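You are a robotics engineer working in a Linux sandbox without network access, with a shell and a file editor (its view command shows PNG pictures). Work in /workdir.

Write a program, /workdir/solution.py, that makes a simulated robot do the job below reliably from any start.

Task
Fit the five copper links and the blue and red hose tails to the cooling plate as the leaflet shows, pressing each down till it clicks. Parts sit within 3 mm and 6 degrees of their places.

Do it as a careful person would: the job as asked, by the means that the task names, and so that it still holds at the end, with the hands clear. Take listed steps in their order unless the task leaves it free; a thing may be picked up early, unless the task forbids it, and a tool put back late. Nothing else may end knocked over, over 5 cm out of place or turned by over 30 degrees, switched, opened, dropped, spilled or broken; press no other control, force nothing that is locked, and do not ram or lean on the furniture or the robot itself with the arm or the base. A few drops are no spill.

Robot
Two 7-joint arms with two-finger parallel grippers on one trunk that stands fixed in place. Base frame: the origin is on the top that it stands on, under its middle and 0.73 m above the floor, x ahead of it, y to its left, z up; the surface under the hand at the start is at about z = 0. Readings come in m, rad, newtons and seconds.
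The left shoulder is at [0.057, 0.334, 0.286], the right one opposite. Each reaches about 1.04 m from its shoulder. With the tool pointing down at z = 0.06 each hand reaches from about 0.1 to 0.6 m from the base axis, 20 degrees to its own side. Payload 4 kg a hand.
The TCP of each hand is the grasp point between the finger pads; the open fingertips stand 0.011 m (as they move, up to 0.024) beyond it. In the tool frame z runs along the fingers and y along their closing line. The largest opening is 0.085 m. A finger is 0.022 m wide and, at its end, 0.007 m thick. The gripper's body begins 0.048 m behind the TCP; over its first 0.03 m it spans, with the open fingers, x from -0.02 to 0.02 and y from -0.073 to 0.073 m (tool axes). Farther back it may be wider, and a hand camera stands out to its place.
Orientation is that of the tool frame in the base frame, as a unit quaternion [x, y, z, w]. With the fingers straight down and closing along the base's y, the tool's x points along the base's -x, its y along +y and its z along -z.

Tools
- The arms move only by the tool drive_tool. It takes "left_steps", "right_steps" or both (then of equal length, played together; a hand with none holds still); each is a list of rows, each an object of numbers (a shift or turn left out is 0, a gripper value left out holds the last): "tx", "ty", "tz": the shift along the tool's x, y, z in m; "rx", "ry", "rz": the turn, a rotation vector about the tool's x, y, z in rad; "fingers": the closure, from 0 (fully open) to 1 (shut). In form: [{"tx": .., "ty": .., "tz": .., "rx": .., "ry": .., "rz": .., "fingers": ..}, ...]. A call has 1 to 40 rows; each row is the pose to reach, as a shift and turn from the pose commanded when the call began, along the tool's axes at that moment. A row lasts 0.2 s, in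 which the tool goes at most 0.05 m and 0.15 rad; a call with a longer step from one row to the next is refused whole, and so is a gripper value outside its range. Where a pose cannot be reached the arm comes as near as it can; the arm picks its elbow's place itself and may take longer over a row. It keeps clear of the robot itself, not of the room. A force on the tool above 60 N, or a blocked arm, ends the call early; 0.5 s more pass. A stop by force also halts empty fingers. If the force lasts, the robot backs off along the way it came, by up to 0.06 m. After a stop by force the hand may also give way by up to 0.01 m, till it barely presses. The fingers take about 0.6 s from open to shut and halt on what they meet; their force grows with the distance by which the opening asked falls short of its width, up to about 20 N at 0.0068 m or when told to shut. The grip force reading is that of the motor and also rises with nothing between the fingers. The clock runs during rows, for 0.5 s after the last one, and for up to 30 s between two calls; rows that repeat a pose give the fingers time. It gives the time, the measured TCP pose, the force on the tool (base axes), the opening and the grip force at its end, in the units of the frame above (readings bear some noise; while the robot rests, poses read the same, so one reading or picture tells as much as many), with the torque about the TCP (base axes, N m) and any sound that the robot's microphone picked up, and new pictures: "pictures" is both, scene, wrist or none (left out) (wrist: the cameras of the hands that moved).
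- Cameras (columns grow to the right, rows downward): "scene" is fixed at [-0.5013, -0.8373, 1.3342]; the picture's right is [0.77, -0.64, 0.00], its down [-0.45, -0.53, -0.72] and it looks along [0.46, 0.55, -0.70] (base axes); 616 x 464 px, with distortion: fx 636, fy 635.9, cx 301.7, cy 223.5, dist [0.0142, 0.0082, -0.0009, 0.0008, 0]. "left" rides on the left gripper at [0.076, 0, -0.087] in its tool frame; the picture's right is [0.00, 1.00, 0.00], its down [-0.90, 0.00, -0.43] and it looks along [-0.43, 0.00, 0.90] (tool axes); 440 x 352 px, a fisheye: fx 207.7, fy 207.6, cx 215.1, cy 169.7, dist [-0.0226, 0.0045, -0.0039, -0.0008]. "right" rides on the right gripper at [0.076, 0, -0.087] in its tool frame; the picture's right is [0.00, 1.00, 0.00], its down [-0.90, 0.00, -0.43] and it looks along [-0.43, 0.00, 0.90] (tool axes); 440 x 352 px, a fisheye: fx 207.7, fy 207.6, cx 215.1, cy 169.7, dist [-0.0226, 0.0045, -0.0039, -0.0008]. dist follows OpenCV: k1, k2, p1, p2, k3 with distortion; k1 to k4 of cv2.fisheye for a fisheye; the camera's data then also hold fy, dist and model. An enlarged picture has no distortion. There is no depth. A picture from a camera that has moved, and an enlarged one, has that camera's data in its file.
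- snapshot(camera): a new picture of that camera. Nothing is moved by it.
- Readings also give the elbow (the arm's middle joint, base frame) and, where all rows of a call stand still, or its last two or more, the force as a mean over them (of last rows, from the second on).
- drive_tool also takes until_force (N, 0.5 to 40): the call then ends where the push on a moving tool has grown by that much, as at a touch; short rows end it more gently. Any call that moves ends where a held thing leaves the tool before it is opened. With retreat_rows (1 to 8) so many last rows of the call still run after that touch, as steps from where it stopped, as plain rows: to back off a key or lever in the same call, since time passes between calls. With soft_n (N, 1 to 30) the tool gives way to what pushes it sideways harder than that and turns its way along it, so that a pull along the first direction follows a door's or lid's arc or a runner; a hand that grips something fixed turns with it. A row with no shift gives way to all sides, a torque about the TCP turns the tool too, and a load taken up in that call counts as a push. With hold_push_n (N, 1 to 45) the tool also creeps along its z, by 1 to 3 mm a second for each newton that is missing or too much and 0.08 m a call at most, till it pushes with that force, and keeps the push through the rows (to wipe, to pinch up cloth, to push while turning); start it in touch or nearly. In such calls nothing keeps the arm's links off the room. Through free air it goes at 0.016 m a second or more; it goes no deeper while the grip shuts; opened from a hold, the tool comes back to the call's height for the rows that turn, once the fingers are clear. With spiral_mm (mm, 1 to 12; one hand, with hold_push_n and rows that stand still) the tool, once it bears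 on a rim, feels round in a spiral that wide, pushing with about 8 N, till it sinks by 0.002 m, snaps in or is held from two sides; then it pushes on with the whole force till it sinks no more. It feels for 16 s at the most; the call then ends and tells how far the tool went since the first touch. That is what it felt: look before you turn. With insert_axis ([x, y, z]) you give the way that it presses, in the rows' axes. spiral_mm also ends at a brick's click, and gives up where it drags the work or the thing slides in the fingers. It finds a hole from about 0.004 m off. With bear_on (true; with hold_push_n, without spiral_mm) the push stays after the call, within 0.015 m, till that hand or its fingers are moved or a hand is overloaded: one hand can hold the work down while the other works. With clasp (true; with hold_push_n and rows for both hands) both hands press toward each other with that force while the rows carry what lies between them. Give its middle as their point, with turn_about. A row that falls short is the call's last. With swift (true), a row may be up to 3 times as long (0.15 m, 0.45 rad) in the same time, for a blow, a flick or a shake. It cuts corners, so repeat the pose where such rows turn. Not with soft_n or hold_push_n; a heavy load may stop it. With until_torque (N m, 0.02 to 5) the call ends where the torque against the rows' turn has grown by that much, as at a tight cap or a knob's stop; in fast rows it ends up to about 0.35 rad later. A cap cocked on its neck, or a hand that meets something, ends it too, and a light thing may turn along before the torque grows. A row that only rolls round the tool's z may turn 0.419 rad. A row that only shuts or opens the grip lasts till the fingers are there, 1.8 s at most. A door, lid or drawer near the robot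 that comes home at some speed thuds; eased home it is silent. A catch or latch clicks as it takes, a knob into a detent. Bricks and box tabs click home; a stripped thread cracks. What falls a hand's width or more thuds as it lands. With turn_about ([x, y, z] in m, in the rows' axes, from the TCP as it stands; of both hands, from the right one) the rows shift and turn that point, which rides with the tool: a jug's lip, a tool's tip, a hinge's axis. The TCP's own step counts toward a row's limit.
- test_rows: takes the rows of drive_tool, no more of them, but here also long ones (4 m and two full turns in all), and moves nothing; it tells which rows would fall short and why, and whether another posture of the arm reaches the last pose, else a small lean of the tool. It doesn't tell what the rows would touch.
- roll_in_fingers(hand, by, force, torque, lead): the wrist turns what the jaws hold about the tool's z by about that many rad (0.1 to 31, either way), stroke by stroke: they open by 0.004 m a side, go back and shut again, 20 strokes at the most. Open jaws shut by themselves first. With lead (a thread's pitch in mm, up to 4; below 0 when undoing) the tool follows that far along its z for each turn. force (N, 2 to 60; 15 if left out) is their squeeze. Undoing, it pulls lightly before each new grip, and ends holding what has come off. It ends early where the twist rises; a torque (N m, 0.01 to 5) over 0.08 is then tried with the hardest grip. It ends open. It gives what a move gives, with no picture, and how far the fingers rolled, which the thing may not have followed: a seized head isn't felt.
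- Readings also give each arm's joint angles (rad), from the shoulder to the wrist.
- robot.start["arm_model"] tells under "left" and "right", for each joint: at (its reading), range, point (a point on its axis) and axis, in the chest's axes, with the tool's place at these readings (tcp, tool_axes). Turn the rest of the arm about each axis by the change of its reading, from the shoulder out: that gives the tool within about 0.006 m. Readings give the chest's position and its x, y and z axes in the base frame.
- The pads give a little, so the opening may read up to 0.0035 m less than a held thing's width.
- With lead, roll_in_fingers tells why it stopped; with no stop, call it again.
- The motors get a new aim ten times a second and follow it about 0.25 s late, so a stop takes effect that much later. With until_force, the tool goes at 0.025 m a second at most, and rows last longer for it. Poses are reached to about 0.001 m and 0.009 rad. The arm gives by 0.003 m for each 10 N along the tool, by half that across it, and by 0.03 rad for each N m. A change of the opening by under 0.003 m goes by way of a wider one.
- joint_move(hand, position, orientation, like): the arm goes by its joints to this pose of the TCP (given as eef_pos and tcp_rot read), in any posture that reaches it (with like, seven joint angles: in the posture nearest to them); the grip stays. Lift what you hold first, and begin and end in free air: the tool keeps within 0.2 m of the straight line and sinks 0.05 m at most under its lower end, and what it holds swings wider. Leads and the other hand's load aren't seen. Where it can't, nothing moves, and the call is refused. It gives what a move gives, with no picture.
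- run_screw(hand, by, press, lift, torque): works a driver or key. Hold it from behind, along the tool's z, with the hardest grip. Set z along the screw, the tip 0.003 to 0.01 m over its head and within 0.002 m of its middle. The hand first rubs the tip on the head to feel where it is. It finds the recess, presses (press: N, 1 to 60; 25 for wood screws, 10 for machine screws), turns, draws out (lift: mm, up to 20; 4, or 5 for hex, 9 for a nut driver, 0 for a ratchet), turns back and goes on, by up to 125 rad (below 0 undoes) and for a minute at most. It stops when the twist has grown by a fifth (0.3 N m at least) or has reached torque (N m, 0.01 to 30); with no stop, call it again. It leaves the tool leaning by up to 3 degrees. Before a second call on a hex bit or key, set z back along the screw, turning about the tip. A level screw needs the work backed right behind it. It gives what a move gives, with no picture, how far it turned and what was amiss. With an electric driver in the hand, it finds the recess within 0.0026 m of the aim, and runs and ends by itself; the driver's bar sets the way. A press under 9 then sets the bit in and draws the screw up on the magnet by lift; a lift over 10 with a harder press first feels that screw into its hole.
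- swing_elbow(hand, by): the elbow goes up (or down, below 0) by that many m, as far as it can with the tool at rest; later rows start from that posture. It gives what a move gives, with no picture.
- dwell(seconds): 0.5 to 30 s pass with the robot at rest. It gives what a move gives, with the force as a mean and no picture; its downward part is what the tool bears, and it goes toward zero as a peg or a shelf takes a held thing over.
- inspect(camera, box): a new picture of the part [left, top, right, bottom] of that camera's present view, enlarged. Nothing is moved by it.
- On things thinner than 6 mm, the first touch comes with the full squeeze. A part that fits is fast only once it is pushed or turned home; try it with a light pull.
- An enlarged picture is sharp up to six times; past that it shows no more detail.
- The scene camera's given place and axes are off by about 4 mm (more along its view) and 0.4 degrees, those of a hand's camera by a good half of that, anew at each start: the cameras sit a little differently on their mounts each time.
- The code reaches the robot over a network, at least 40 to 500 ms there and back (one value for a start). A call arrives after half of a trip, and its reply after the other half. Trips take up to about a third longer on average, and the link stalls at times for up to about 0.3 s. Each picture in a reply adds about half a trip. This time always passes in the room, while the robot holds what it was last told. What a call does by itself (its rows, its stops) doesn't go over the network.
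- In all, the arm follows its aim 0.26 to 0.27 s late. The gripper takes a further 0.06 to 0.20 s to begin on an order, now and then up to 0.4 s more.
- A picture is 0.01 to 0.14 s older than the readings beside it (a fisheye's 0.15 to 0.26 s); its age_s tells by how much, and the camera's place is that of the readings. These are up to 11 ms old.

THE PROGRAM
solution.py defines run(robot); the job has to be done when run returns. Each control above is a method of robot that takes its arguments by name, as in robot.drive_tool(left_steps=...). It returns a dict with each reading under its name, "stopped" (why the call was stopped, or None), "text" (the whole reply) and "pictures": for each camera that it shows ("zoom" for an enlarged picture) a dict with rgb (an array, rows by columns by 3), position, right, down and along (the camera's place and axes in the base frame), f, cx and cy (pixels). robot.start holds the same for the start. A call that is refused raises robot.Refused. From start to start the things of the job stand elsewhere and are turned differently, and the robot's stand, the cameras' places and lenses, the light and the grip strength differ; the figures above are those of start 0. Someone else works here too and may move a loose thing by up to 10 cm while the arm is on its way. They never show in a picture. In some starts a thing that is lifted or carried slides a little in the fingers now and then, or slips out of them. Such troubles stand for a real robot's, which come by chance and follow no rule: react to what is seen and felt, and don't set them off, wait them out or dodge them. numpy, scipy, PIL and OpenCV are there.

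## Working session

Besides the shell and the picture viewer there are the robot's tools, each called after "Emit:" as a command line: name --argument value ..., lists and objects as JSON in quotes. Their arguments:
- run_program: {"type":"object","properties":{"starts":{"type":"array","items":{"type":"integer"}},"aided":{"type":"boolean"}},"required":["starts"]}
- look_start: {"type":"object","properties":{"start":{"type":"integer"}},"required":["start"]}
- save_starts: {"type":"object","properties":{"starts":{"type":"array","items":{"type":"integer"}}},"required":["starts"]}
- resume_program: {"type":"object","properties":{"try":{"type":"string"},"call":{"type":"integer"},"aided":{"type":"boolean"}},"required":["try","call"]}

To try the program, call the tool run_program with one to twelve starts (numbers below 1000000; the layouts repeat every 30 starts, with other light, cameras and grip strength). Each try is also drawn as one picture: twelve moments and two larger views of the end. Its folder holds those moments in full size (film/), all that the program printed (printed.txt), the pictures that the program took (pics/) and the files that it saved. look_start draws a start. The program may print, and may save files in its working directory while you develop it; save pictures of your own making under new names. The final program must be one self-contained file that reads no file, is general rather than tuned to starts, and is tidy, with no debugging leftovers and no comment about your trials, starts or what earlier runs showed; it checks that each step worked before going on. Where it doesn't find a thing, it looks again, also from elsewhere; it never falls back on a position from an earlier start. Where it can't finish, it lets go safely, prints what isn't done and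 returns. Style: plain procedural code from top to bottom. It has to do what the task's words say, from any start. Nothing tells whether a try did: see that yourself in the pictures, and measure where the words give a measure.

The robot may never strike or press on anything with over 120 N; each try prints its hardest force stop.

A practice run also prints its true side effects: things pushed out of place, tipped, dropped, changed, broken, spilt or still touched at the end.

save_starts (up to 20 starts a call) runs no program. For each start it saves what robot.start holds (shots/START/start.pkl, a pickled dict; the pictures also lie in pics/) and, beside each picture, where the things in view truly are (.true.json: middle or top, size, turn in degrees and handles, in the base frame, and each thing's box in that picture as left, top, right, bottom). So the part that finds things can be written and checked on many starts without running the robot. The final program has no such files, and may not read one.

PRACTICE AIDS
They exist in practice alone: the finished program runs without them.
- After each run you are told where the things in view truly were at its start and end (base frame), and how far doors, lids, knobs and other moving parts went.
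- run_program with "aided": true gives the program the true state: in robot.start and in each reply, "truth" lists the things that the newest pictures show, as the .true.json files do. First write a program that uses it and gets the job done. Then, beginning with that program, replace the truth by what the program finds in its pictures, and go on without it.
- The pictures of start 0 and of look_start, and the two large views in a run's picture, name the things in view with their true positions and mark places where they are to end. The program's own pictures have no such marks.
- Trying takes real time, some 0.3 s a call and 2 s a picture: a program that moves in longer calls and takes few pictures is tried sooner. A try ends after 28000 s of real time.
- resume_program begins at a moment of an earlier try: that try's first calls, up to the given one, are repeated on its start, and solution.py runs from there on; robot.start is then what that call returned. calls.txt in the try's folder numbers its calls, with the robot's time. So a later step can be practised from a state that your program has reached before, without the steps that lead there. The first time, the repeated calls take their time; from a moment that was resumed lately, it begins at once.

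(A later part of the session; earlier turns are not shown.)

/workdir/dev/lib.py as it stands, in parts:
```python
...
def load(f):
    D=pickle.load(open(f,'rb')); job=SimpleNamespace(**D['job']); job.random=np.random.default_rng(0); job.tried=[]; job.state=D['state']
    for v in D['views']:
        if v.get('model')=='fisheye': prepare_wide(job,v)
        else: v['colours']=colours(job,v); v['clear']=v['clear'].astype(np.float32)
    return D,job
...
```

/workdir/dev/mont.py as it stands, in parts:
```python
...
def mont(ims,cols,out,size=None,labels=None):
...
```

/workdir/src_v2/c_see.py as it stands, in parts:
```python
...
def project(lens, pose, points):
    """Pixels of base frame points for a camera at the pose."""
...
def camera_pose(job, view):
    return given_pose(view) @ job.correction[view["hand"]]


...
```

```bash
cd /workdir && cat src/h_job.py; cat dev/hooks.py dev/chaos.py dev/build.py dev/lg.sh dev/t7.py dev/t4.py dev/lib.py
```

```text
# ---------------------------------------------------------------- the job

def holds(job, hand):
    return job.state[hand + "_grip_width"] > 0.005


def let_go(job, hand, grip):
    set_fingers(job, hand, max(grip.opening, job.state[hand + "_grip_width"] + 0.008))
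    move(job, hand, [backed(tool_pose(job, hand), APPROACH)])


def get_ready(job, plan):
    """Bring the open hand before the part, if the arm can follow the whole plan."""
    hand, grip = plan.hand, plan.grip
    grasp, release = plan.start @ grip.pose, plan.place @ grip.pose
    ready = backed(grasp, APPROACH)
    stops = [cruising(ready), ready, grasp, raised(grasp, 0.06), raised(release, 0.06), release]
    care = {"until_force": 6} if plan.cost > 6 else {}
    park(job, OTHER[hand], [grasp, release])
    swung = swing(job, hand, stops[0])
    if within_reach(job, hand, stops, grip.opening):
        if (swung or move(job, hand, stops[:1])) and move(job, hand, [ready], grip.opening, **care):
            return True
    elif within_reach(job, hand, stops[:4], grip.opening):
        grasp = release
    job.failures[hand].append(grasp)
    return False


def take(job, plan):
    """Check from close by that the part is where it was seen, and grip it; true if it is held."""
    hand, grip, part = plan.hand, plan.grip, plan.part
    view = close_view(job, hand, middle_of(part.pose))
    pose, match = fit_part(job, part.kind, plan.start, [view], known_shape(job, part), trust=0.1)
    dev_fit(job, "before", part.kind, plan.start, pose, match, [view])  # dev
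    shift = norm(middle_of(pose) - middle_of(plan.start))
    if shift < np.interp(match[0], (0.5, 0.8, 0.9), (0, 0.003, 0.012)):
        part.pose = plumbed(pose)
        grasp = part.pose @ grip.pose
        if move(job, hand, [backed(grasp, APPROACH - 0.01)]):
            creep(job, hand, grasp, 5)
        if norm((tool_pose(job, hand) - grasp)[:3, 3]) < 0.004:
            set_fingers(job, hand, 0)
            if abs(job.state[hand + "_grip_width"] - grip.width) < 0.005:
                return True
        let_go(job, hand, grip)
    job.failures[hand].append(plan.start @ grip.pose)
    return False


def carry(job, hand, part, grip, place):
    """Take the held part to above a place, no higher than it must go to clear what lies between."""
    here, heights = tool_pose(job, hand), surroundings(job, part)
    way = [here] + route(job, hand, [here, place @ grip.pose], pace=0.6)
    load, fingers = apply(inv(grip.pose), corners(SHAPES[part.kind])), hand_points(grip.width, grip.opening)
    room = np.array([min(height_over(heights[..., -1], apply(pose, load)).min(),
                         height_over(heights[..., 2], apply(pose, fingers)).min()) for pose in way])
    apart = abs(np.arange(len(way)) - np.arange(len(way))[:, None])
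    lifts = np.max(CLEARANCE - room - 0.015 * np.maximum(apart - 2, 0), axis=1, initial=0)
    way = [raised(pose, lift) for pose, lift in zip(way, lifts)]
    drive(job, hand, route(job, hand, [here, way[0]], pace=0.6) + way[1:] + way[-1:] * 3)


def grip_as_seen(job, hand, part, grip):
    """The grip with the part where both cameras see it in the fingers, or None."""
    tool = tool_pose(job, hand)
    guess = tool @ inv(grip.pose)
    fingers = [points for points, _ in finger_shape(grip.width)]
    shade = placed([(np.vstack(fingers[k:k + 2]), None) for k in (0, 2, 4) if grip.width < 0.015], tool)
    views = [close_view(job, side, middle_of(guess)) for side in (hand, OTHER[hand])]
    views = [dict(view, clear=view["clear"] * ~outline(job, view, shade, 0)) for view in views]
    trust = np.array([0.02, 5, 0.02, 0.05, 0.05 if part.kind == "link" else 0.2, 5])
    best, best_match = None, 0.9
    for turn in 0.45 * np.array([(0, 0, 0), (0, 1, 0), (0, -1, 0), (1, 0, 0), (-1, 0, 0)]):
        start = guess @ grip.pinch @ frame(turn=turn) @ inv(grip.pinch)
        pose, match = fit_part(job, part.kind, start, views, known_shape(job, part), (5, 3, 1.5, 0.7), trust, grip.pinch)
        if match.sum() > best_match:
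            best, best_match = SimpleNamespace(**dict(vars(grip), pose=inv(pose) @ tool)), match.sum() + 0.25
            dev_fit(job, "held", part.kind, guess, pose, match, views)  # dev
        if best_match > 1.75:
            break
    if best is None: dev_fit(job, "heldbad", part.kind, guess, guess, match, views)  # dev
    return best


def press(job, hand, grip, seat):
    """Press the held part down its stubs; true if it went home and withstands a light pull."""
    drive(job, hand, [tool_pose(job, hand)] * 5, hold_push_n=10, spiral_mm=4, insert_axis=(-grip.pose[2, :3]).tolist())
    clicked = "snap" in str(job.state.get("heard"))
    dev_seat(job, hand, grip, seat)  # dev
    if not clicked and holds(job, hand):
        creep(job, hand, raised(tool_pose(job, hand), -0.006), 10, step=0.001)
        clicked = "snap" in str(job.state.get("heard"))
    down = clicked or (tool_pose(job, hand) @ inv(grip.pose) - seat)[2, 3] < 0.002
    free = creep(job, hand, raised(tool_pose(job, hand), 0.006), 4 if clicked else 9, step=0.001)
    return down and not free and holds(job, hand)


def insert(job, hand, grip, seat):
    """Lower the held part onto its stubs and press it home; true if it sits fast."""
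    above = raised(seat @ grip.pose, STUB_TOP - SEAT + 0.002)
    if not (move(job, hand, [raised(above, 0.012)]) and holds(job, hand)):
        return False
    creep(job, hand, above, 4, step=0.003)
    return holds(job, hand) and press(job, hand, grip, seat)


def set_down(job, hand, part, grip, place):
    """Bring the part to a place and lower it till it rests."""
    carry(job, hand, part, grip, place)
    if holds(job, hand):
        creep(job, hand, raised(place, 0.008) @ grip.pose, 2.5, step=0.004)
        if not job.state["stopped"]:
            creep(job, hand, raised(place, -0.004) @ grip.pose, 2.5, step=0.001)
    part.pose = plumbed(tool_pose(job, hand) @ inv(grip.pose))


def put_aside(job, plan, grip):
    """Set the held part down in the open, in whatever way its grip allows, or else where it was."""
    hand, part = plan.hand, plan.part
    part.pose, heights = tool_pose(job, hand) @ inv(grip.pose), surroundings(job, part)
    for aim in ("stand", "lie"):
        places, costs = places_for(job, part, aim, None, heights)
        costs = costs + pose_costs(job, hand, places @ grip.pose, grip, heights)
        if costs.min(initial=np.inf) < 15:
            return set_down(job, hand, part, grip, places[np.argmin(costs)])
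    return set_down(job, hand, part, grip, plan.start)


def bring(job, plan):
    """Bring the held part to its planned place, or else aside; true if it ends seated."""
    hand, grip, part = plan.hand, plan.grip, plan.part
    if plan.aim == "seat" and np.any(norm((spun(part.kind, part.pose) - plan.place) * (1, 1, 1, 100), axis=(1, 2)) < 0.4):
        if press(job, hand, grip, plan.place):
            return True
    for _ in range(4):
        carry(job, hand, part, grip, plan.place)
        if not holds(job, hand):
            return False
        if plan.aim == "seat":
            park(job, OTHER[hand])
        grip = grip_as_seen(job, hand, part, grip) or grip
        cost = pose_costs(job, hand, np.array([plan.place @ grip.pose]), grip, surroundings(job, part))
        if not np.isfinite(cost[0]) or (plan.aim == "seat" and slant_of(grip) > 0.8):
            break
        if plan.aim != "seat":
            set_down(job, hand, part, grip, plan.place)
            return False
        if insert(job, hand, grip, plan.place):
            return True
        if not holds(job, hand):
            return False
    put_aside(job, plan, grip)
    return False


def fit_step(job, kind, seat):
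    """Get a part of this kind onto its seat; true if one went home."""
    vain_surveys = 0
    for _ in range(40):
        plan = best_plan(job, kind, seat)
        dev_plan(job, plan)  # dev
        if plan is None:
            vain_surveys += 1
            if vain_surveys > 3:
                break
            job.failures = {hand: [] for hand in HANDS}
        elif not get_ready(job, plan):
            continue
        elif take(job, plan):
            seated = bring(job, plan)
            kept = holds(job, plan.hand)
            let_go(job, plan.hand, plan.grip)
            dev_note("seated" if seated else "set down" if kept else "lost")  # dev
            if seated:
                plan.part.pose = plan.place
                job.loose = [part for part in job.loose if part is not plan.part]
                job.fitted.append(plan.part)
                return True
            if kept:
                continue
        survey(job)
    return False


def run(robot):
    robot = DevRobot(robot)  # dev
    job = SimpleNamespace(robot=robot, state=robot.start, random=np.random.default_rng(0), gain=None,
                          plate=frame((0.3, 0, FACE_HEIGHT)), calibrated=False, loose=[], fitted=[],
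                          correction={hand: np.eye(4) for hand in HANDS}, failures={hand: [] for hand in HANDS})
    job.tried = []  # dev
    job.shoulder = {hand: np.add(robot.start["chest position"], robot.start["arm_model"][hand]["point"][1])
                    for hand in HANDS}
    job.mount = {hand: inv(tool_pose(job, hand)) @ given_pose(robot.start["pictures"][hand]) for hand in HANDS}
    for _ in range(4):
        if not job.calibrated:
            survey(job)
    for name, kind, x, y in LEAFLET_STEPS:
        if not (job.calibrated and fit_step(job, kind, job.plate @ frame((x, y, SEAT), (0, 0, np.pi / 2)))):
            break
    for hand in HANDS:
        park(job, hand)
    left_out = [step[0] for step in LEAFLET_STEPS[len(job.fitted):]]
    print("Not done: " + ", ".join(left_out) if left_out else "All seven parts are home.")

# ------------------------------------------------ dev hooks
import pickle, time, traceback
LOG = None
def dev_note(*a):
    global LOG
    if LOG is None: LOG = open('log.txt', 'w')
    print(*a, file=LOG, flush=True)
def mm(v, d=1): return np.round(np.asarray(v) * 1000, d).tolist()
def deg(v): return np.round(np.degrees(v), 1).tolist()
class DevRobot:
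    def __init__(s, r): s.r = r; s.start = r.start; s.Refused = r.Refused; s.n = 0; s.truth = r.start.get('truth'); s.t = 0
    def __getattr__(s, name):
        def call(**kw):
            s.n += 1
            h = kw.get('hand') or kw.get('camera') or ('left' if 'left_steps' in kw else 'right')
            try: r = getattr(s.r, name)(**kw)
            except s.Refused as e:
                dev_note(f'  ! {s.n} {name} {h} REFUSED {str(e)[:300]}'); raise
            if r.get('truth') is not None: s.truth = r['truth']
            o = {k: v for k, v in kw.items() if k in ('until_force', 'hold_push_n')}
            if h + '_eef_pos' in r and name != 'test_rows':
                s.t = r['time_s']
                dev_note(f"  {'!' if r['stopped'] or r.get('heard') else '.'} {s.n} t{r['time_s']:.0f} {name[:5]} {h[0]} n{len(kw.get(h + '_steps', []))} {o or ''} p{mm(r[h + '_eef_pos'])} w{r[h + '_grip_width']} F{r[h + '_wrist_force']} J{np.round(r[h + '_joint angles'], 1).tolist()} {r.get('heard') or ''} {(r['stopped'] or '')[:150]}")
            elif name == 'test_rows': dev_note(f"  {'!' if 'fall short' in r['text'] else '.'} {s.n} test {h[0]} {r['text'][:300]!r}")
            return r
        return call
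def dev_truth(job, kind, pose):
    c = apply(pose, (0, 0, 0.0295 if kind == 'link' else 0.0265))
    T = [t for t in job.robot.truth or [] if (kind in t['name']) and ('link' in t['name'] or 'tail' in t['name'])]
    if not T: return ''
    t = min(T, key=lambda t: norm(c - t['centre']))
    yaw = (np.degrees(np.arctan2(pose[1, 0], pose[0, 0])) - t['yaw'] + 90) % 180 - 90
    return f"| vs true {mm(c - t['centre'])} yaw {yaw if kind == 'link' else 0:.1f} tilt {deg(tilt_of(pose))}/{t['tilt']}"
def dev_dump(job, name, views, **kw):
    keep = {k: getattr(job, k) for k in ('gain', 'correction', 'plate', 'fitted', 'loose', 'shoulder', 'failures')}
    V = [{k: (v > 0.5 if k == 'clear' else v) for k, v in view.items() if k != 'colours'} for view in views]
    pickle.dump(dict(job=keep, views=V, truth=job.robot.truth, state={k: v for k, v in job.state.items() if k != 'pictures'}, **kw), open(f'{job.robot.n:03d}_{name}.pkl', 'wb'))
def dev_part(p): return f'{p.kind[0]}{mm(middle_of(p.pose), 0)}T{np.degrees(tilt_of(p.pose)):.0f}m{p.match:.2f}'.replace('.0,', ',').replace('.0]', ']').replace(' ', '')
def dev_survey(job, views, tag, **kw):
    new = [p for p in job.tried if any(p is q for q in job.loose)]
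    dev_note(f'{tag.upper()} {job.robot.n} t{job.robot.t:.0f}', *map(dev_part, new), 'NOT', *[dev_part(p) for p in job.tried if p.match > 0.6 and not any(p is q for q in job.loose)])
    for p in new:
        if tag == 'spot': dev_note('   ', dev_truth(job, p.kind, p.pose))
    job.tried = []
    dev_dump(job, tag, views, **kw)
def dev_fit(job, tag, kind, guess, pose, match, views):
    d = inv(guess) @ pose
    dev_note(f' {tag} {job.robot.n}', kind, np.round(match, 2), 'shift', mm(middle_of(d) - (0, 0, 0.03)), 'turn', deg(rotvec(d)), dev_truth(job, kind, pose))
    dev_dump(job, tag, views, kind=kind, guess=guess, pose=pose)
def dev_seat(job, hand, grip, seat):
    p = tool_pose(job, hand) @ inv(grip.pose)
    went = [l for l in job.state['text'].split('\n') if 'since the first' in l]
    dev_note(' seat off', mm((p - seat)[:3, 3]), deg(rotvec(p @ inv(seat))), job.state.get('heard'), went[0][-28:] if went else '')
def dev_plan(job, plan):
    if plan is None: return dev_note('PLAN none')
    g = plan.start @ plan.grip.pose
    dev_note(f'PLAN {job.robot.n} t{job.robot.t:.0f} {plan.part.kind} {mm(middle_of(plan.start), 0)} T{np.degrees(tilt_of(plan.start)):.0f} {plan.hand} {plan.aim} {mm(plan.place[:3, 3], 0)} cost {plan.cost:.1f} slant {np.degrees(slant_of(plan.grip)):.0f} lean {180 - np.degrees(tilt_of(g)):.0f} tw {wrist_of(job, plan.hand, g)[2]:.1f}/{wrist_of(job, plan.hand, plan.place @ plan.grip.pose)[2]:.1f} w{plan.grip.width*1000:.0f}/{plan.grip.opening*1000:.0f}')

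# ---- chaos: let parts fall over the plate (practice only)
_carry = carry
CH = np.random.default_rng(int(time.time() * 1e3) % 2 ** 32)
DROPS = {}
def carry(job, hand, part, grip, place):
    _carry(job, hand, part, grip, place)
    n = len(job.fitted)
    if place[2, 3] > 0.05 and holds(job, hand) and DROPS.get(n, 0) < 1 and CH.random() < (0.35 if n < 2 else 0.8):
        DROPS[n] = 1
        here = tool_pose(job, hand)
        up = raised(here, 0.135 - (here @ inv(grip.pose))[2, 3])
        off = np.r_[CH.uniform(-0.8, 0.25) * (place[0, 3] - job.plate[0, 3]) * 2, CH.uniform(-0.06, 0.06), 0]
        mid = frame(off, (0, 0, 0)) @ up
        mid = mid @ frame(turn=CH.normal(0, 0.15, 3))
        move(job, hand, [up, mid])
        dev_note('CHAOS')
        set_fingers(job, hand, 0.03); set_fingers(job, hand, 0)
import glob,sys
src=''.join(open(f).read() for f in sorted(glob.glob('/workdir/src/*.py')))
if 'final' in sys.argv:
    src=''.join(l for l in src.splitlines(True) if not l.rstrip().endswith('# dev'))
else:
    src+=open('/workdir/dev/hooks.py').read()
    if len(sys.argv)>1: src+=open(sys.argv[1]).read()
open('/workdir/solution.py','w').write(src)
exec(compile(src,'solution.py','exec'),{})
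print(len(src.splitlines()),'lines')
#!/bin/bash
# compact log: lg.sh folder [from] [to]
grep -v '^  \.' runs/$1/log.txt | sed -E 's/ J\[[^]]*\]//; s/stopped in row ([0-9]+) \((left|right) hand\): /R\1 /; s/the force on the tool changed.*/force/; s/it sank and bears.*/sank/; s/; the commanded.*//; s/, /,/g; s/\.0([],])/\1/g; s/until_force/uf/; s/hold_push_n/hp/; s/ vs true / /' | cut -c1-${W:-170}
# offline planning on survey dumps: best plan for each loose part that is not plainly upright
exec(open('dev/lib.py').read())
exec(open('dev/hooks.py').read())
for f in sorted(sum([glob.glob(a) for a in sys.argv[1:]],[])):
    D,job=load(f); job.failures={h:[] for h in HANDS}
    if not job.loose: find_parts(job,D['views'])
    for p in job.loose:
        if tilt_of(p.pose)<.4: continue
        x,y={'link':(-ROW,-.092),'blue':(ROW,.115),'red':(ROW,-.115)}[p.kind]
        o=[]
        for aim in('seat','stand','lie'):
            t0=time.time(); P=plan_for(job,p,aim,job.plate@frame((x,y,SEAT),(0,0,np.pi/2)))
            o.append(f'{aim} {time.time()-t0:.1f}s '+(f"{P.hand[0]} c{P.cost:.1f} sl{np.degrees(slant_of(P.grip)):.0f} w{P.grip.width*1000:.0f}/{P.grip.opening*1000:.0f} T{np.degrees(tilt_of(P.place)):.0f}" if np.isfinite(P.cost) else '-'))
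        print(f[5:-11],dev_part(p),' | '.join(o),flush=True)
# detection on survey dumps
exec(open('dev/lib.py').read())
exec(open('dev/hooks.py').read())
for f in sorted(sum([glob.glob(a) for a in sys.argv[1:]],[])):
    D,job=load(f); t0=time.time(); job.robot=SimpleNamespace(truth=D['truth'])
    if 'spot' in f:
        job.loose=[p for p in job.loose if norm(middle_of(p.pose)-D['point'])>.07 or p.kind!=D['kind']]; n=len(job.loose)
        find_closely(job,D['views'],D['kind'],D['point'])
        print(f[5:],f'{time.time()-t0:.0f}s',*[dev_part(p)+dev_truth(job,p.kind,p.pose) for p in job.loose[n:]],'tried',*map(dev_part,job.tried))
    else:
        old=job.loose; job.loose=[]
        doubts=find_parts(job,D['views'])
        print(f[5:],f'{time.time()-t0:.0f}s',len(old),'->',' '.join(f'{p.kind[0]}{p.match:.2f}' for p in job.loose),'DOUBT',*[dev_part(p) for p in doubts if missing(job,p.kind)],flush=True)
import glob,pickle,sys,time
for f in sorted(glob.glob('/workdir/src/*.py')): exec(compile(open(f).read(),f,'exec'))
sys.path.insert(0,'/workdir/dev')
from mont import mont
np.set_printoptions(precision=4,suppress=True,linewidth=160)
def dataset(f,cal=True):
    D=pickle.load(open(f,'rb'))
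    for d in D['data']: d['pic']['hand']=d['hand']
    job=SimpleNamespace(correction={h:np.eye(4) for h in HANDS})
    sv=[d['pic'] for d in D['data'] if d['tag']=='survey']
    job.gain={h:white_balance([v for v in sv if v['hand']==h]) for h in HANDS}
    for v in sv: prepare_wide(job,v)
    job.plate=find_plate(job,sv); job.rough=job.plate
    job.ok=calibrate(job,[d['pic'] for d in D['data'] if d['tag']=='plate'])
    return D,job,sv
def true_pose(t):
    """pose from a truth entry; lean direction unknown for leaning parts -> upright guess"""
    kind='link' if 'link' in t['name'] else t['name'].split()[0]
    yaw=np.radians(t['yaw']); tilt=np.radians(t['tilt'])
    R=frame(turn=(0,0,yaw))
    if t['tilt']>60: R=R@frame(turn=(-tilt,0,0))
    h=0.0295 if kind=='link' else 0.0265
    return kind,frame(t['centre'])@R@frame((0,0,-h))
def centre(kind,pose): return apply(pose,(0,0,0.0295 if kind=='link' else 0.0265))
def is_part(t): return 'link' in t['name'] or 'tail' in t['name']
def describe(kind,pose,t):
    yaw=np.degrees(np.arctan2(pose[1,0],pose[0,0])); tilt=np.degrees(np.arccos(np.clip(pose[2,2],-1,1)))
    return f"d{((centre(kind,pose)-t['centre'])*1000).round(1)} yaw {((yaw-t['yaw']+90)%180-90):5.1f} tilt {tilt:5.1f}/{t['tilt']}"
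def overlay(job,view,shape):
    im=np.ascontiguousarray(view['rgb'][...,::-1]).copy()
    d=draw(job,view,shape)
    for c,col in enumerate([(0,255,0),(255,255,0),(255,0,255),(0,255,255)]):
        cs,_=cv2.findContours(np.ascontiguousarray(d[...,c]),cv2.RETR_LIST,cv2.CHAIN_APPROX_NONE)
        cv2.drawContours(im,cs,-1,col,1)
    return im
def load(f):
    D=pickle.load(open(f,'rb')); job=SimpleNamespace(**D['job']); job.random=np.random.default_rng(0); job.tried=[]; job.state=D['state']
    for v in D['views']:
        if v.get('model')=='fisheye': prepare_wide(job,v)
        else: v['colours']=colours(job,v); v['clear']=v['clear'].astype(np.float32)
    return D,job
def panel(job,v,shape,crop=None):
    c=(v['colours'][...,[3,1,0]]*200+v['colours'][...,[2]]*np.array([200,0,200])+55*(1-v['clear'][...,None])).clip(0,255).astype(np.uint8)
    a,b=overlay(job,v,shape),overlay(job,dict(v,rgb=c[...,::-1]),shape)
    return [a,b] if crop is None else [a[crop:-crop,crop:-crop],b[crop:-crop,crop:-crop]]
```

```bash
cd /workdir && python3 dev/build.py final && cp solution.py solution_final_v3.py && ls runs/015_start7 | tr '\n' ' ' && echo && dev/lg.sh 015_start7 | sed -n '/PLAN 2[0-9][0-9]/,$p' | head -70
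```

```text
1167 lines
049_survey.pkl 058_spot.pkl 062_before.pkl 069_held.pkl 080_before.pkl 117_survey.pkl 126_spot.pkl 131_before.pkl 140_held.pkl 151_before.pkl 159_held.pkl 171_before.pkl 209_survey.pkl 214_before.pkl 220_held.pkl 253_survey.pkl 281_survey.pkl 290_spot.pkl 298_before.pkl 331_survey.pkl 372_survey.pkl calls.txt film film.png log.txt pics printed.txt solution.py 
PLAN 209 t495 link [300,291,20] T101 left lie [355,336,24] cost 1.9 slant 115 lean 14 tw 1.0/0.9 w20/40
 before 214 link [0.95] shift [-0.3,1.1,0.4] turn [-2.9,-0.1,0.1] | [-0.3,0.7,0.1] yaw -0.4 tilt 98.5/98
 held 220 link [0.91 0.97] shift [-0.2,-0.4,0.3] turn [-1.1,0,0.2] | [0,0.1,-0.3] yaw -0.1 tilt 97.0/97
  ! 223 t539 drive l n14 {'uf': 2.5} p[371,316.7,43.8] w0.0189 F[0.6,0.1,-0.1]  R11 force
set down
PLAN none
SURVEY 253 t594 l[234,359,42]T0m0.93 l[341,311,20]T101m0.93 l[309,-236,42]T0m0.97 b[287,223,20]T94m0.93 r[454,-83,42]T0m0.86 NOT
PLAN none
SURVEY 281 t656 l[234,359,41]T0m0.94 l[341,312,21]T102m0.91 l[309,-236,42]T0m0.97 b[288,223,22]T95m0.90 NOT r[454,-83,42]T0m0.85
SPOT 290 t686 r[454,-85,42]T0m0.93 NOT r[454,-85,43]T0m0.93
    | [-0.2,-0.5,0.2] yaw 0.0 tilt 0.0/0
PLAN 290 t686 blue [288,223,22] T95 right lie [350,-170,21] cost 21.0 slant 65 lean 30 tw 1.5/-0.3 w10/19
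  ! 292 joint_move right REFUSED it found no way there; nothing moved
  ! 293 test r 'right hand would fall short: row 7,8,9,10 (row 7: the arm would meet the other arm; short by 0.007 m and 0.052 rad; another posture of the arm reaches the
  ! 294 test r 'right hand would fall short: row 7,8,9,10 (row 7: the arm would meet the other arm; short by 0.007 m and 0.052 rad; another posture of the arm reaches the
PLAN 294 t690 blue [288,223,22] T95 right lie [395,-196,21] cost 21.4 slant 65 lean 30 tw -1.6/-2.0 w10/19
 before 298 blue [0.96] shift [1.1,0.1,0.9] turn [0.1,-0.9,-0] | [-0.5,-0.1,1] yaw 0.0 tilt 94.8/92
SURVEY 331 t768 l[340,312,20]T100m0.92 l[234,359,41]T0m0.93 l[309,-236,42]T0m0.97 b[287,223,20]T95m0.90 r[455,-83,41]T0m0.85 NOT l[535,619,35]T139m0.78
PLAN 331 t768 blue [287,223,20] T95 right lie [350,-170,21] cost 25.1 slant 65 lean 30 tw 1.5/-0.3 w10/19
  ! 333 joint_move right REFUSED it found no way there; nothing moved
  ! 334 test r 'right hand would fall short: row 8,9,10,11 (row 8: the arm would meet the other arm; short by 0.008 m and 0.052 rad; another posture of the arm reaches th
  ! 335 test r 'right hand would fall short: row 8,9,10,11 (row 8: the arm would meet the other arm; short by 0.008 m and 0.052 rad; another posture of the arm reaches th
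PLAN 335 t783 blue [287,223,20] T95 right lie [395,-196,21] cost 25.4 slant 65 lean 30 tw -1.6/-2.0 w10/19
  ! 337 test r 'right hand would fall short: row 3 (row 3: the arm would meet the other arm; short by 0.044 m and 0.0 rad; another posture of the arm reaches the last pos
  ! 338 test r 'right hand would fall short: row 3 (row 3: the arm would meet the other arm; short by 0.044 m and 0.0 rad; another posture of the arm reaches the last pos
PLAN 338 t798 blue [287,223,20] T95 right lie [350,-170,21] cost 29.1 slant 65 lean 30 tw 1.5/-0.3 w10/19
  ! 339 joint_move right REFUSED it found no way there; nothing moved
  ! 340 test r 'right hand would fall short: row 4,5,6,7,8,9,10 (row 4: the arm would meet the other arm; short by 0.001 m and 0.384 rad; another posture of the arm reach
  ! 341 test r 'right hand would fall short: row 4,5,6,7,8,9 (row 4: the arm would meet the other arm; short by 0.001 m and 0.384 rad; another posture of the arm reaches 
PLAN 341 t798 blue [287,223,20] T95 right lie [395,-196,21] cost 29.4 slant 65 lean 30 tw -1.6/-2.0 w10/19
  ! 343 test r 'right hand would fall short: row 3 (row 3: the arm would meet the other arm; short by 0.044 m and 0.0 rad; another posture of the arm reaches the last pos
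  ! 344 test r 'right hand would fall short: row 3 (row 3: the arm would meet the other arm; short by 0.044 m and 0.0 rad; another posture of the arm reaches the last pos
PLAN none
SURVEY 372 t861 l[234,359,42]T0m0.94 l[309,-236,42]T0m0.97 l[341,312,20]T101m0.91 b[288,224,20]T95m0.88 r[455,-84,42]T0m0.87 NOT
PLAN 372 t861 blue [288,224,20] T95 right lie [350,-170,21] cost 21.1 slant 65 lean 30 tw 1.5/-0.3 w10/19
  ! 374 joint_move right REFUSED it found no way there; nothing moved
  ! 375 test r 'right hand would fall short: row 6,7,8,9 (row 6: the arm would meet the other arm; short by 0.011 m and 0.052 rad; another posture of the arm reaches the 
  ! 376 test r 'right hand would fall short: row 6,7,8,9 (row 6: the arm would meet the other arm; short by 0.011 m and 0.052 rad; another posture of the arm reaches the 
PLAN 376 t875 blue [288,224,20] T95 right lie [395,-196,21] cost 21.4 slant 65 lean 30 tw -1.6/-2.0 w10/19
  ! 378 test r 'right hand would fall short: row 3 (row 3: the arm would meet the other arm; short by 0.042 m and 0.0 rad; another posture of the arm reaches the last pos
  ! 379 test r 'right hand would fall short: row 3 (row 3: the arm would meet the other arm; short by 0.042 m and 0.0 rad; another posture of the arm reaches the last pos
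PLAN 379 t885 blue [288,224,20] T95 right lie [350,-170,21] cost 25.1 slant 65 lean 30 tw 1.5/-0.3 w10/19
  ! 380 joint_move right REFUSED it found no way there; nothing moved
  ! 381 test r 'right hand would fall short: row 4,5,6,7,8,9,10 (row 4: the arm would meet the other arm; short by 0.001 m and 0.401 rad; another posture of the arm reach
  ! 382 test r 'right hand would fall short: row 4,5,6,7,8,9 (row 4: the arm would meet the other arm; short by 0.001 m and 0.401 rad; another posture of the arm reaches 
PLAN 382 t885 blue [288,224,20] T95 right lie [395,-196,21] cost 25.4 slant 65 lean 30 tw -1.6/-2.0 w10/19
  ! 384 test r 'right hand would fall short: row 3 (row 3: the arm would meet the other arm; short by 0.043 m and 0.0 rad; another posture of the arm reaches the last pos
  ! 385 test r 'right hand would fall short: row 3 (row 3: the arm would meet the other arm; short by 0.043 m and 0.0 rad; another posture of the arm reaches the last pos
PLAN 385 t890 blue [288,224,20] T95 right lie [350,-170,21] cost 29.1 slant 65 lean 30 tw 1.5/-0.3 w10/19
  ! 386 joint_move right REFUSED it found no way there; nothing moved
  ! 387 test r 'right hand would fall short: row 4,5,6,7,8,9,10 (row 4: the arm would meet the other arm; short by 0.001 m and 0.401 rad; another posture of the arm reach
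  ! 388 test r 'right hand would fall short: row 4,5,6,7,8,9 (row 4: the arm would meet the other arm; short by 0.001 m and 0.401 rad; another posture of the arm reaches 
PLAN 388 t890 blue [288,224,20] T95 right lie [395,-196,21] cost 29.4 slant 65 lean 30 tw -1.6/-2.0 w10/19
  ! 390 test r 'right hand would fall short: row 3 (row 3: the arm would meet the other arm; short by 0.043 m and 0.0 rad; another posture of the arm reaches the last pos
  ! 391 test r 'right hand would fall short: row 3 (row 3: the arm would meet the other arm; short by 0.043 m and 0.0 rad; another posture of the arm reaches the last pos
PLAN none
```

```bash
cd /workdir && ls runs/015_start12 | tr '\n' ' ' && echo && dev/lg.sh 015_start12 | tail -30; cat dev/showfit.py dev/mont.py
```

```text
049_survey.pkl 058_spot.pkl 063_before.pkl 099_survey.pkl 108_spot.pkl 113_before.pkl 121_held.pkl 133_before.pkl 140_held.pkl 152_before.pkl 190_survey.pkl 199_spot.pkl 204_before.pkl 211_held.pkl 222_before.pkl 259_survey.pkl 264_before.pkl 299_survey.pkl 304_before.pkl 340_survey.pkl 349_before.pkl 356_held.pkl 367_before.pkl 374_held.pkl 384_before.pkl 390_held.pkl 402_before.pkl 409_held.pkl 421_before.pkl 458_survey.pkl 463_before.pkl 470_held.pkl 480_before.pkl 487_held.pkl 521_survey.pkl 549_survey.pkl 577_survey.pkl calls.txt film film.png log.txt pics printed.txt solution.py 
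 held 409 link [0.84 0.94] shift [-0.3,-0.4,0.2] turn [-0.8,-0,-0.1] | [0.7,-0.1,-0] yaw -0.3 tilt 1.3/1
  ! 412 t913 drive r n5 {'hp': 10} p[228.9,95.3,112.2] w0.0095 F[1.1,0.9,1] snap R5 sank
 seat off [0.2,-0,0.2] [0.1,-0.3,-0.2] snap ouch: [0.0001,0,-0.0009]
  ! 413 t914 drive r n7 {'uf': 4} p[229,95.3,112.2] w0.0095 F[-0.5,0.3,1.1]  R3 force
seated
PLAN 415 t917 link [113,22,31] T0 right seat [229,5,54] cost 2.8 slant 28 lean 28 tw -0.2/0.3 w9/29
 before 421 link [0.99] shift [0,-1,-1.3] turn [0.1,-1.1,1] | [0.3,0.5,-0.4] yaw -0.2 tilt 1.1/0
CHAOS
lost
SURVEY 458 t1000 l[360,112,21]T96m0.96 l[270,11,75]T51m0.93 NOT
PLAN 458 t1000 link [360,112,21] T96 left stand [320,250,12] cost 8.4 slant 65 lean 31 tw 0.5/-2.0 w20/40
 before 463 link [0.94] shift [-0.6,0.8,-0.5] turn [2.2,0.6,1.6] | [-0.2,-0.3,0.6] yaw 0.3 tilt 98.4/98
  ! 468 t1040 drive l n21  p[327.3,273.4,68.7] w0.0187 F[0.5,0.1,-1.8]  R20 the arm was blocked (upper arm on something outside)
 held 470 link [0.95 0.95] shift [0.2,-2.4,2.4] turn [-2.2,0.2,0.6] | [-0.2,-1.2,0.6] yaw -0.1 tilt 0.5/0
  ! 473 t1048 drive l n13 {'uf': 2.5} p[327.4,288.9,37] w0.0187 F[0.8,0.6,1.4]  R6 force
set down
PLAN 475 t1052 link [319,257,43] T0 left seat [229,5,54] cost 0.5 slant 0 lean 0 tw 0.8/-0.5 w9/29
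 before 480 link [0.96] shift [0.6,2.3,-1] turn [0.1,1.3,0.2] | [0.6,0.3,-0.1] yaw 0.4 tilt 1.3/0
 held 487 link [0.97 0.94] shift [-0.3,0.1,1] turn [0.1,0.3,0.1] | [0.8,-0.4,0.9] yaw -0.0 tilt 0.4/1
  ! 490 t1094 drive l n5 {'hp': 10} p[229.1,4.2,112.6] w0.0095 F[-1.5,0.9,-0.1] snap R5 sank
 seat off [0.3,0.8,0.9] [1.3,-0.2,0.8] snap  [-0.0005,-0.0006,-0.0034]
  ! 491 t1095 drive l n8 {'uf': 4} p[229.1,4.2,112.6] w0.0095 F[0,-0.6,-1.2]  R3 force
seated
PLAN none
SURVEY 521 t1151 l[271,10,76]T52m0.95 NOT
PLAN none
SURVEY 549 t1205 l[270,10,76]T56m0.95 NOT
PLAN none
SURVEY 577 t1260 l[270,11,76]T55m0.96 NOT
PLAN none
exec(open('dev/lib.py').read())
ims=[]
for f in sys.argv[1:]:
    D,job=load(f)
    for v in D['views']: ims+=panel(job,v,placed(SHAPES[D['kind']],D['pose']),60)
mont(ims,4 if len(ims)<=12 else 6 if len(ims)%6==0 else 8,'pics/m1.png',size=320 if len(ims)<=12 else 220)
import cv2,sys,numpy as np
def mont(ims,cols,out,size=None,labels=None):
    ims=[cv2.imread(i) if isinstance(i,str) else i for i in ims]
    if size: ims=[cv2.resize(i,None,fx=size/i.shape[1],fy=size/i.shape[1],interpolation=cv2.INTER_CUBIC) for i in ims]
    H=max(i.shape[0] for i in ims);W=max(i.shape[1] for i in ims)
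    rows=(len(ims)+cols-1)//cols
    o=np.zeros((H*rows,W*cols,3),np.uint8)
    for k,i in enumerate(ims):
        i=i.copy()
        if labels: cv2.putText(i,str(labels[k]),(3,14),0,0.5,(0,255,255),1)
        o[k//cols*H:k//cols*H+i.shape[0],k%cols*W:k%cols*W+i.shape[1]]=i
    cv2.imwrite(out,o)
if __name__=='__main__':
    import os
    fs=sys.argv[4:]
    mont(fs,int(sys.argv[2]),sys.argv[1],int(sys.argv[3]) or None,[os.path.basename(f)[:-4] for f in fs])
```

```bash
cd /workdir && grep -E "^  [.!] 46[3-9]" runs/015_start12/log.txt | cut -c1-220; grep -l "blocked" runs/*/log.txt; grep -h "blocked" runs/01[2-5]*/log.txt | cut -c1-220; cat runs/015_start12/printed.txt | tail; ls runs/015_start12/film runs/015_start12/pics | tail -30
```

```text
  . 464 t1025 drive l n6  p[380.3, 138.8, 84.7] w0.0397 F[-0.1, 0.0, -1.1] J[0.1, 0.9, -0.4, 1.6, 0.0, 1.2, -0.6]  
  . 465 t1028 drive l n12 {'until_force': 5} p[352.6, 133.4, 43.4] w0.0397 F[0.5, -0.9, -0.8] J[0.1, 0.9, -0.4, 1.7, 0.0, 1.1, -0.6]  
  . 466 t1030 drive l n3  p[352.8, 133.5, 43.4] w0.0187 F[0.8, -0.1, 0.2] J[0.1, 0.9, -0.4, 1.7, 0.0, 1.1, -0.6]  
  . 467 t1035 drive l n22  p[342.4, 204.8, 103.1] w0.0187 F[-0.2, -0.4, -1.9] J[-0.8, 0.7, -0.9, 2.3, -0.1, 0.4, 0.5]  
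  ! 468 t1040 drive l n21  p[327.3, 273.4, 68.7] w0.0187 F[0.5, 0.1, -1.8] J[-1.6, 1.5, -0.9, 2.5, 0.7, 0.1, 1.4]  stopped in row 20 (left hand): the arm was blocked (upper arm on something outside); the commanded pose i
runs/013_start1/log.txt
runs/014_start3/log.txt
runs/015_start12/log.txt
runs/015_start13/log.txt
runs/015_start5/log.txt
  ! 346 t774 joint r n0  p[447.1, -108.9, 401.2] w0.0853 F[-0.9, -0.6, -0.3] J[-0.7, 0.1, -1.2, 1.6, -0.0, 1.1, 0.7]  stopped (right hand): the arm was blocked (hand on something outside); the commanded pose is now the m
  ! 425 t881 joint r n0  p[412.7, -124.7, 403.9] w0.0854 F[0.6, 0.1, 0.5] J[-0.7, -0.0, -1.0, 1.7, -0.4, 1.2, 0.9]  stopped (right hand): the arm was blocked (hand on something outside); the commanded pose is now the mea
  ! 427 t882 joint r n0  p[421.0, -150.0, 395.4] w0.0854 F[0.5, -0.1, -0.2] J[-0.7, 0.0, -0.9, 1.7, -0.4, 1.2, 0.9]  stopped (right hand): the arm was blocked; the commanded pose is now the measured one
  ! 468 t1040 drive l n21  p[327.3, 273.4, 68.7] w0.0187 F[0.5, 0.1, -1.8] J[-1.6, 1.5, -0.9, 2.5, 0.7, 0.1, 1.4]  stopped in row 20 (left hand): the arm was blocked (upper arm on something outside); the commanded pose i
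  ! 232 t538 joint r n0  p[409.5, -242.4, 379.6] w0.0848 F[-0.5, 0.7, -0.1] J[-1.3, -0.1, -1.3, 1.7, -0.3, 1.3, 0.3]  stopped (right hand): the arm was blocked (hand on something outside); the commanded pose is now the m
  ! 504 t1118 drive l n22  p[348.2, 263.7, 85.6] w0.0193 F[-0.7, -0.2, -1.0] J[-1.4, 1.5, -1.3, 2.2, 0.6, 0.7, 0.9]  stopped in row 13 (left hand): the arm was blocked (upper arm on something outside); the commanded pose
  ! 507 t1123 drive l n16  p[345.1, 270.0, 83.2] w0.0187 F[0.2, -0.3, -1.2] J[-1.4, 1.5, -1.3, 2.2, 0.6, 0.7, 1.1]  stopped in row 8 (left hand): the arm was blocked; the commanded pose is now the measured one
  ! 508 t1125 drive l n14 {'until_force': 2.5} p[343.9, 275.0, 72.0] w0.0187 F[-0.8, 0.1, -1.8] J[-1.4, 1.4, -1.2, 2.2, 0.6, 0.7, 1.2]  stopped in row 5 (left hand): the arm was blocked (upper arm on something outside); 
  ! 1 t4 joint r n0  p[384.8, -266.4, 368.9] w0.0854 F[0.0, -1.2, 0.5] J[2.0, -0.4, 1.3, 1.7, 0.4, 1.6, 2.1]  stopped (right hand): the arm was blocked (hand on something outside); the commanded pose is now the measured 
Not done: near right link
598_right.json
598_right.png
600_right.json
600_right.png
602_right.json
602_right.png
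606_left.json
606_left.png
608_left.json
608_left.png
610_left.json
610_left.png
612_left.json
612_left.png
614_left.json
614_left.png
616_left.json
616_left.png
620_right.json
620_right.png
623_right.json
623_right.png
625_right.json
625_right.png
627_right.json
627_right.png
629_right.json
629_right.png
631_right.json
631_right.png
```

```bash
cd /workdir && cat > dev/showsurvey.py <<'EOF'
# crops of the survey views round a point: showsurvey.py pkl x y z
exec(open('dev/lib.py').read())
D,job=load(sys.argv[1]); p=np.array(list(map(float,sys.argv[2:5])))/1000
R=float(sys.argv[5]) if len(sys.argv)>5 else 0.1
vs=sorted(D['views'],key=lambda v:norm(v['position']-p))[:6]
ims=[]
for v in vs:
    c=project(v,camera_pose(job,v),p); h=R/norm(v['position']-p)*v['f']; g=200/h
    ims.append(cv2.warpAffine(np.ascontiguousarray(v['rgb'][...,::-1]),np.c_[g*np.eye(2),200-g*c],(400,400),flags=cv2.INTER_CUBIC))
mont(ims,3,'pics/m1.png')
EOF
python3 dev/showsurvey.py runs/015_start12/577_survey.pkl 270 10 76 && cp pics/m1.png pics/m2.png && python3 dev/showsurvey.py runs/015_start7/372_survey.pkl 288 240 20 0.15
```

```text
(no output)
```

View /workdir/pics/m2.png

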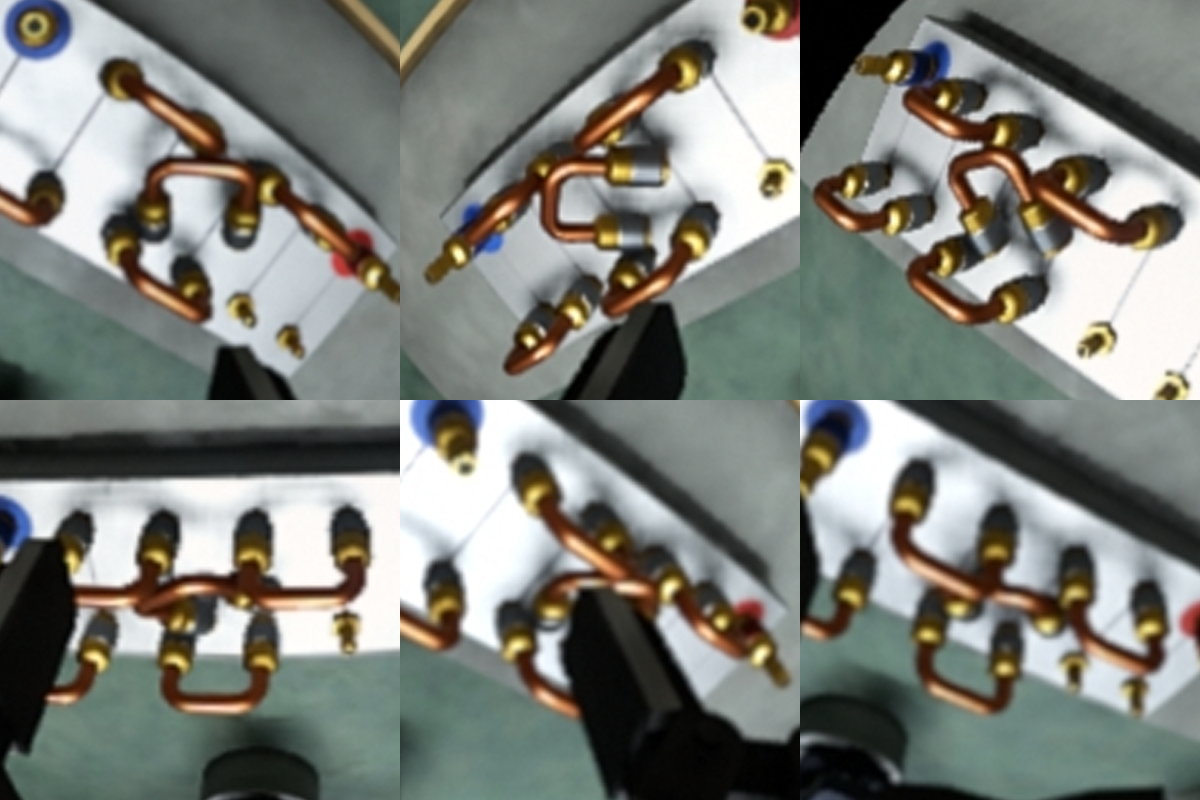

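View /workdir/pics/m1.png

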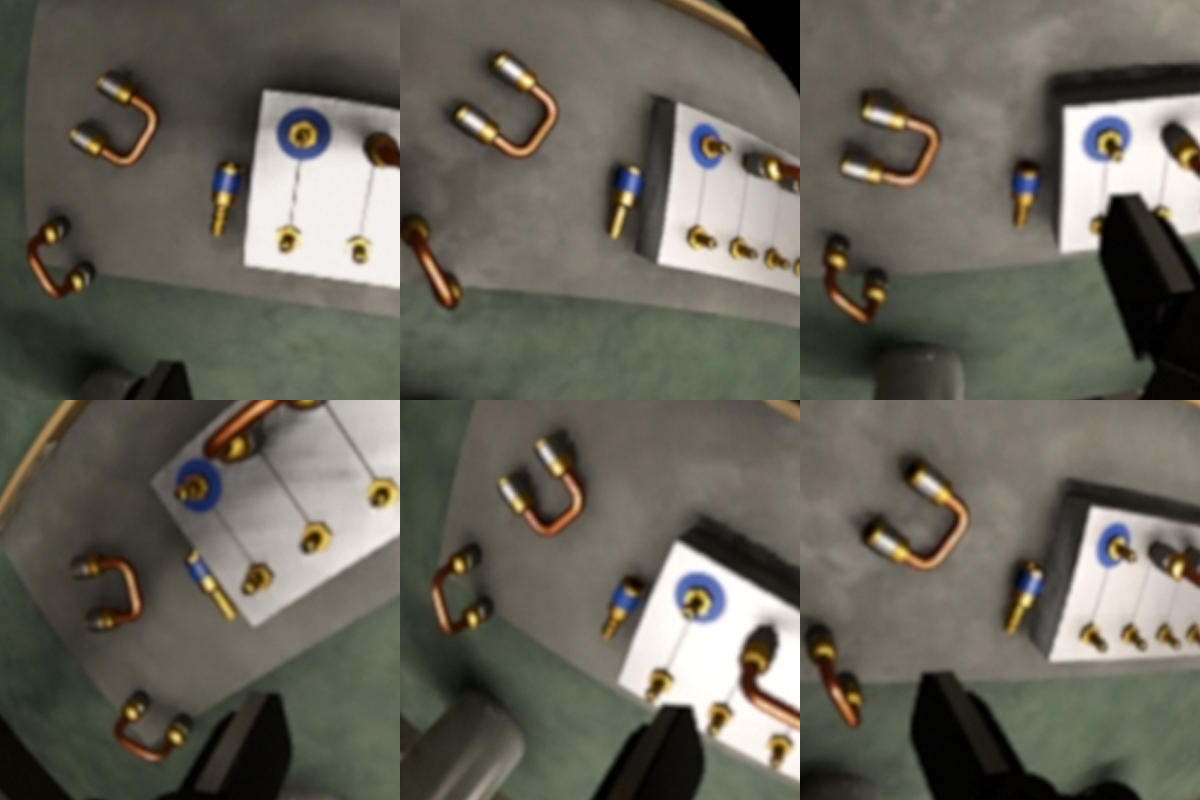

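```bash
cd /workdir && for f in runs/014_start3 runs/015_start13 runs/015_start5 runs/013_start1; do echo == $f; grep -E "^  [.!]" $f/log.txt | grep -B3 -A1 "blocked (hand" | cut -c1-175; done; head -5 runs/015_start5/calls.txt | cut -c1-600; python3 - <<'EOF'
import pickle
S=pickle.load(open('shots/5/start.pkl','rb'))
print({k:v for k,v in S.items() if k not in('pictures','text','arm_model','truth')})
import pprint; pprint.pprint(S['arm_model'],width=200,compact=True)
EOF
```

```text
== runs/014_start3
  . 420 t867 drive r n14  p[305.9, -210.7, 229.4] w0.0854 F[0.0, 0.1, 0.8] J[-1.5, -0.1, -1.8, 2.1, -0.2, 1.0, 0.3]  
  . 422 t870 drive r n10  p[423.5, -299.4, 228.0] w0.0854 F[0.6, 0.3, 0.3] J[-2.2, -0.5, -1.9, 1.9, -0.5, 1.2, 0.4]  
  . 424 t876 joint l n0  p[372.5, 427.6, 259.6] w0.0853 F[-0.7, 0.9, 0.2] J[-1.0, 0.4, -0.4, 1.8, -0.4, 1.4, 0.8]  
  ! 425 t881 joint r n0  p[412.7, -124.7, 403.9] w0.0854 F[0.6, 0.1, 0.5] J[-0.7, -0.0, -1.0, 1.7, -0.4, 1.2, 0.9]  stopped (right hand): the arm was blocked (hand on somethin
  . 426 test r 'every row is in reach'
== runs/015_start13
  . 226 t521 drive r n11  p[401.0, -106.3, 229.2] w0.0848 F[0.3, -0.4, 0.0] J[-1.9, -0.5, -2.1, 1.7, -0.4, 1.2, 0.3]  
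  . 228 t524 drive r n10  p[276.1, -233.7, 230.3] w0.0848 F[-0.7, 0.3, 0.3] J[-1.4, 0.1, -1.9, 2.2, 0.2, 1.0, -0.4]  
  . 230 t527 drive r n10  p[434.0, -292.3, 230.0] w0.0848 F[0.5, 1.0, -0.4] J[-2.3, -0.5, -2.0, 1.8, -0.5, 1.2, 0.5]  
  ! 232 t538 joint r n0  p[409.5, -242.4, 379.6] w0.0848 F[-0.5, 0.7, -0.1] J[-1.3, -0.1, -1.3, 1.7, -0.3, 1.3, 0.3]  stopped (right hand): the arm was blocked (hand on someth
  . 233 test r 'every row is in reach'
== runs/015_start5
  ! 1 t4 joint r n0  p[384.8, -266.4, 368.9] w0.0854 F[0.0, -1.2, 0.5] J[2.0, -0.4, 1.3, 1.7, 0.4, 1.6, 2.1]  stopped (right hand): the arm was blocked (hand on something outs
  . 2 t9 drive r n22  p[366.9, -338.8, 292.4] w0.0854 F[-0.5, -0.6, -0.1] J[1.5, -0.3, 1.7, 1.9, -0.1, 1.2, 1.0]  
== runs/013_start1
  . 340 t750 drive r n11  p[432.4, -90.0, 230.6] w0.0853 F[0.1, -0.6, -0.1] J[-1.9, -0.6, -2.0, 1.6, -0.6, 1.3, -0.7]  
  . 342 t752 drive r n11  p[299.6, -256.8, 229.2] w0.0853 F[0.5, 0.8, 0.1] J[-1.5, 0.0, -1.7, 2.1, 0.0, 1.0, -0.4]  
  . 344 t756 drive r n10  p[433.8, -335.7, 232.4] w0.0853 F[-0.4, 0.2, 0.5] J[-2.4, -0.4, -2.1, 1.8, -0.4, 1.1, 0.9]  
  ! 346 t774 joint r n0  p[447.1, -108.9, 401.2] w0.0853 F[-0.9, -0.6, -0.3] J[-0.7, 0.1, -1.2, 1.6, -0.0, 1.1, 0.7]  stopped (right hand): the arm was blocked (hand on someth
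  . 347 test r 'every row is in reach'
1 3.6 s joint_move
2 8.9 s drive_tool
3 12.2 s drive_tool
4 19.0 s joint_move
5 21.1 s drive_tool
{'stopped': None, 'time_s': 0.0, 'left_eef_pos': [0.453, 0.0794, 0.3004], 'left_tcp_rot': [0.0, 1.0, 0.0, 0.0], 'left_wrist_force': [-0.1, 0.3, 1.1], 'left_moment': [0.01, 0.02, -0.01], 'left_grip_width': 0.0854, 'left_grip_force': 0.0, 'left_joint angles': [0.332, 0.414, -0.36, 1.386, 0.145, 1.368, 2.45], 'left_elbow': [0.2222, 0.2799, 0.6718], 'right_eef_pos': [0.396, -0.2344, 0.3568], 'right_tcp_rot': [0.0, 1.0, 0.0, 0.001], 'right_wrist_force': [-1.3, -0.2, 0.0], 'right_moment': [0.0, 0.0, 0.01], 'right_grip_width': 0.0854, 'right_grip_force': 0.0, 'right_joint angles': [2.267, -0.522, 1.4, 1.634, 0.513, 1.599, 2.264], 'right_elbow': [0.1983, -0.4794, 0.6547], 'chest position': [0.0, -0.0001, 0.2858], 'chest axes': [[1.0, 0.0, 0.0], [0.0, 1.0, 0.0], [0.0, 0.0, 1.0]]}
{'left': {'at': [0.33091, 0.41329, -0.35971, 1.38509, 0.14486, 1.36886, 2.44974],
          'axis': [[0.0, 0.0, -1.0], [0.3249, 0.9457, 0.0], [0.3799, -0.1305, 0.9158], [0.609, 0.7805, -0.1414], [0.7545, -0.625, -0.2004], [0.6379, 0.7701, 0.0001], [0.0002, -0.0001, -1.0]],
          'point': [[0.06, 0.33, -0.1283], [0.0617, 0.3351, 0.0], [0.1437, 0.3137, 0.1927], [0.2198, 0.2812, 0.3863], [0.3732, 0.146, 0.3454], [0.453, 0.0796, 0.3242], [0.4529, 0.0795, 0.1567]],
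          'range': [[-3.05433, 3.05433], [-2.19911, 2.19911], [-3.05433, 3.05433], [0.03491, 2.53073], [-3.05433, 3.05433], [-2.04204, 2.04204], [-3.05433, 3.05433]],
          'slides': [False, False, False, False, False, False, False],
          'tcp': [0.4529, 0.0795, 0.0147],
          'tool_axes': [[-1.0, 0.0, -0.0002], [0.0, 1.0, -0.0001], [0.0002, -0.0001, -1.0]]},
 'right': {'at': [2.26736, -0.52133, 1.39993, 1.6345, 0.51365, 1.59925, 2.26456],
           'axis': [[0.0, 0.0, 1.0], [-0.767, -0.6416, 0.0], [-0.3196, 0.382, -0.8672], [-0.6787, 0.5463, 0.4908], [-0.6395, -0.7682, -0.0294], [-0.7685, 0.6398, -0.0004], [-0.0009, -0.0005, 1.0]],
           'point': [[0.06, -0.33, -0.1283], [0.0641, -0.3266, 0.0], [0.1362, -0.4028, 0.1825], [0.1991, -0.4797, 0.368], [0.3281, -0.3161, 0.3773], [0.3957, -0.2346, 0.3804],
                     [0.3957, -0.2344, 0.2129]],
           'range': [[-3.05433, 3.05433], [-2.19911, 2.19911], [-3.05433, 3.05433], [0.03491, 2.53073], [-3.05433, 3.05433], [-2.04204, 2.04204], [-3.05433, 3.05433]],
           'slides': [False, False, False, False, False, False, False],
           'tcp': [0.3959, -0.2343, 0.0709],
           'tool_axes': [[-1.0, 0.0005, -0.0009], [0.0005, 1.0, 0.0005], [0.0009, 0.0005, -1.0]]}}
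```

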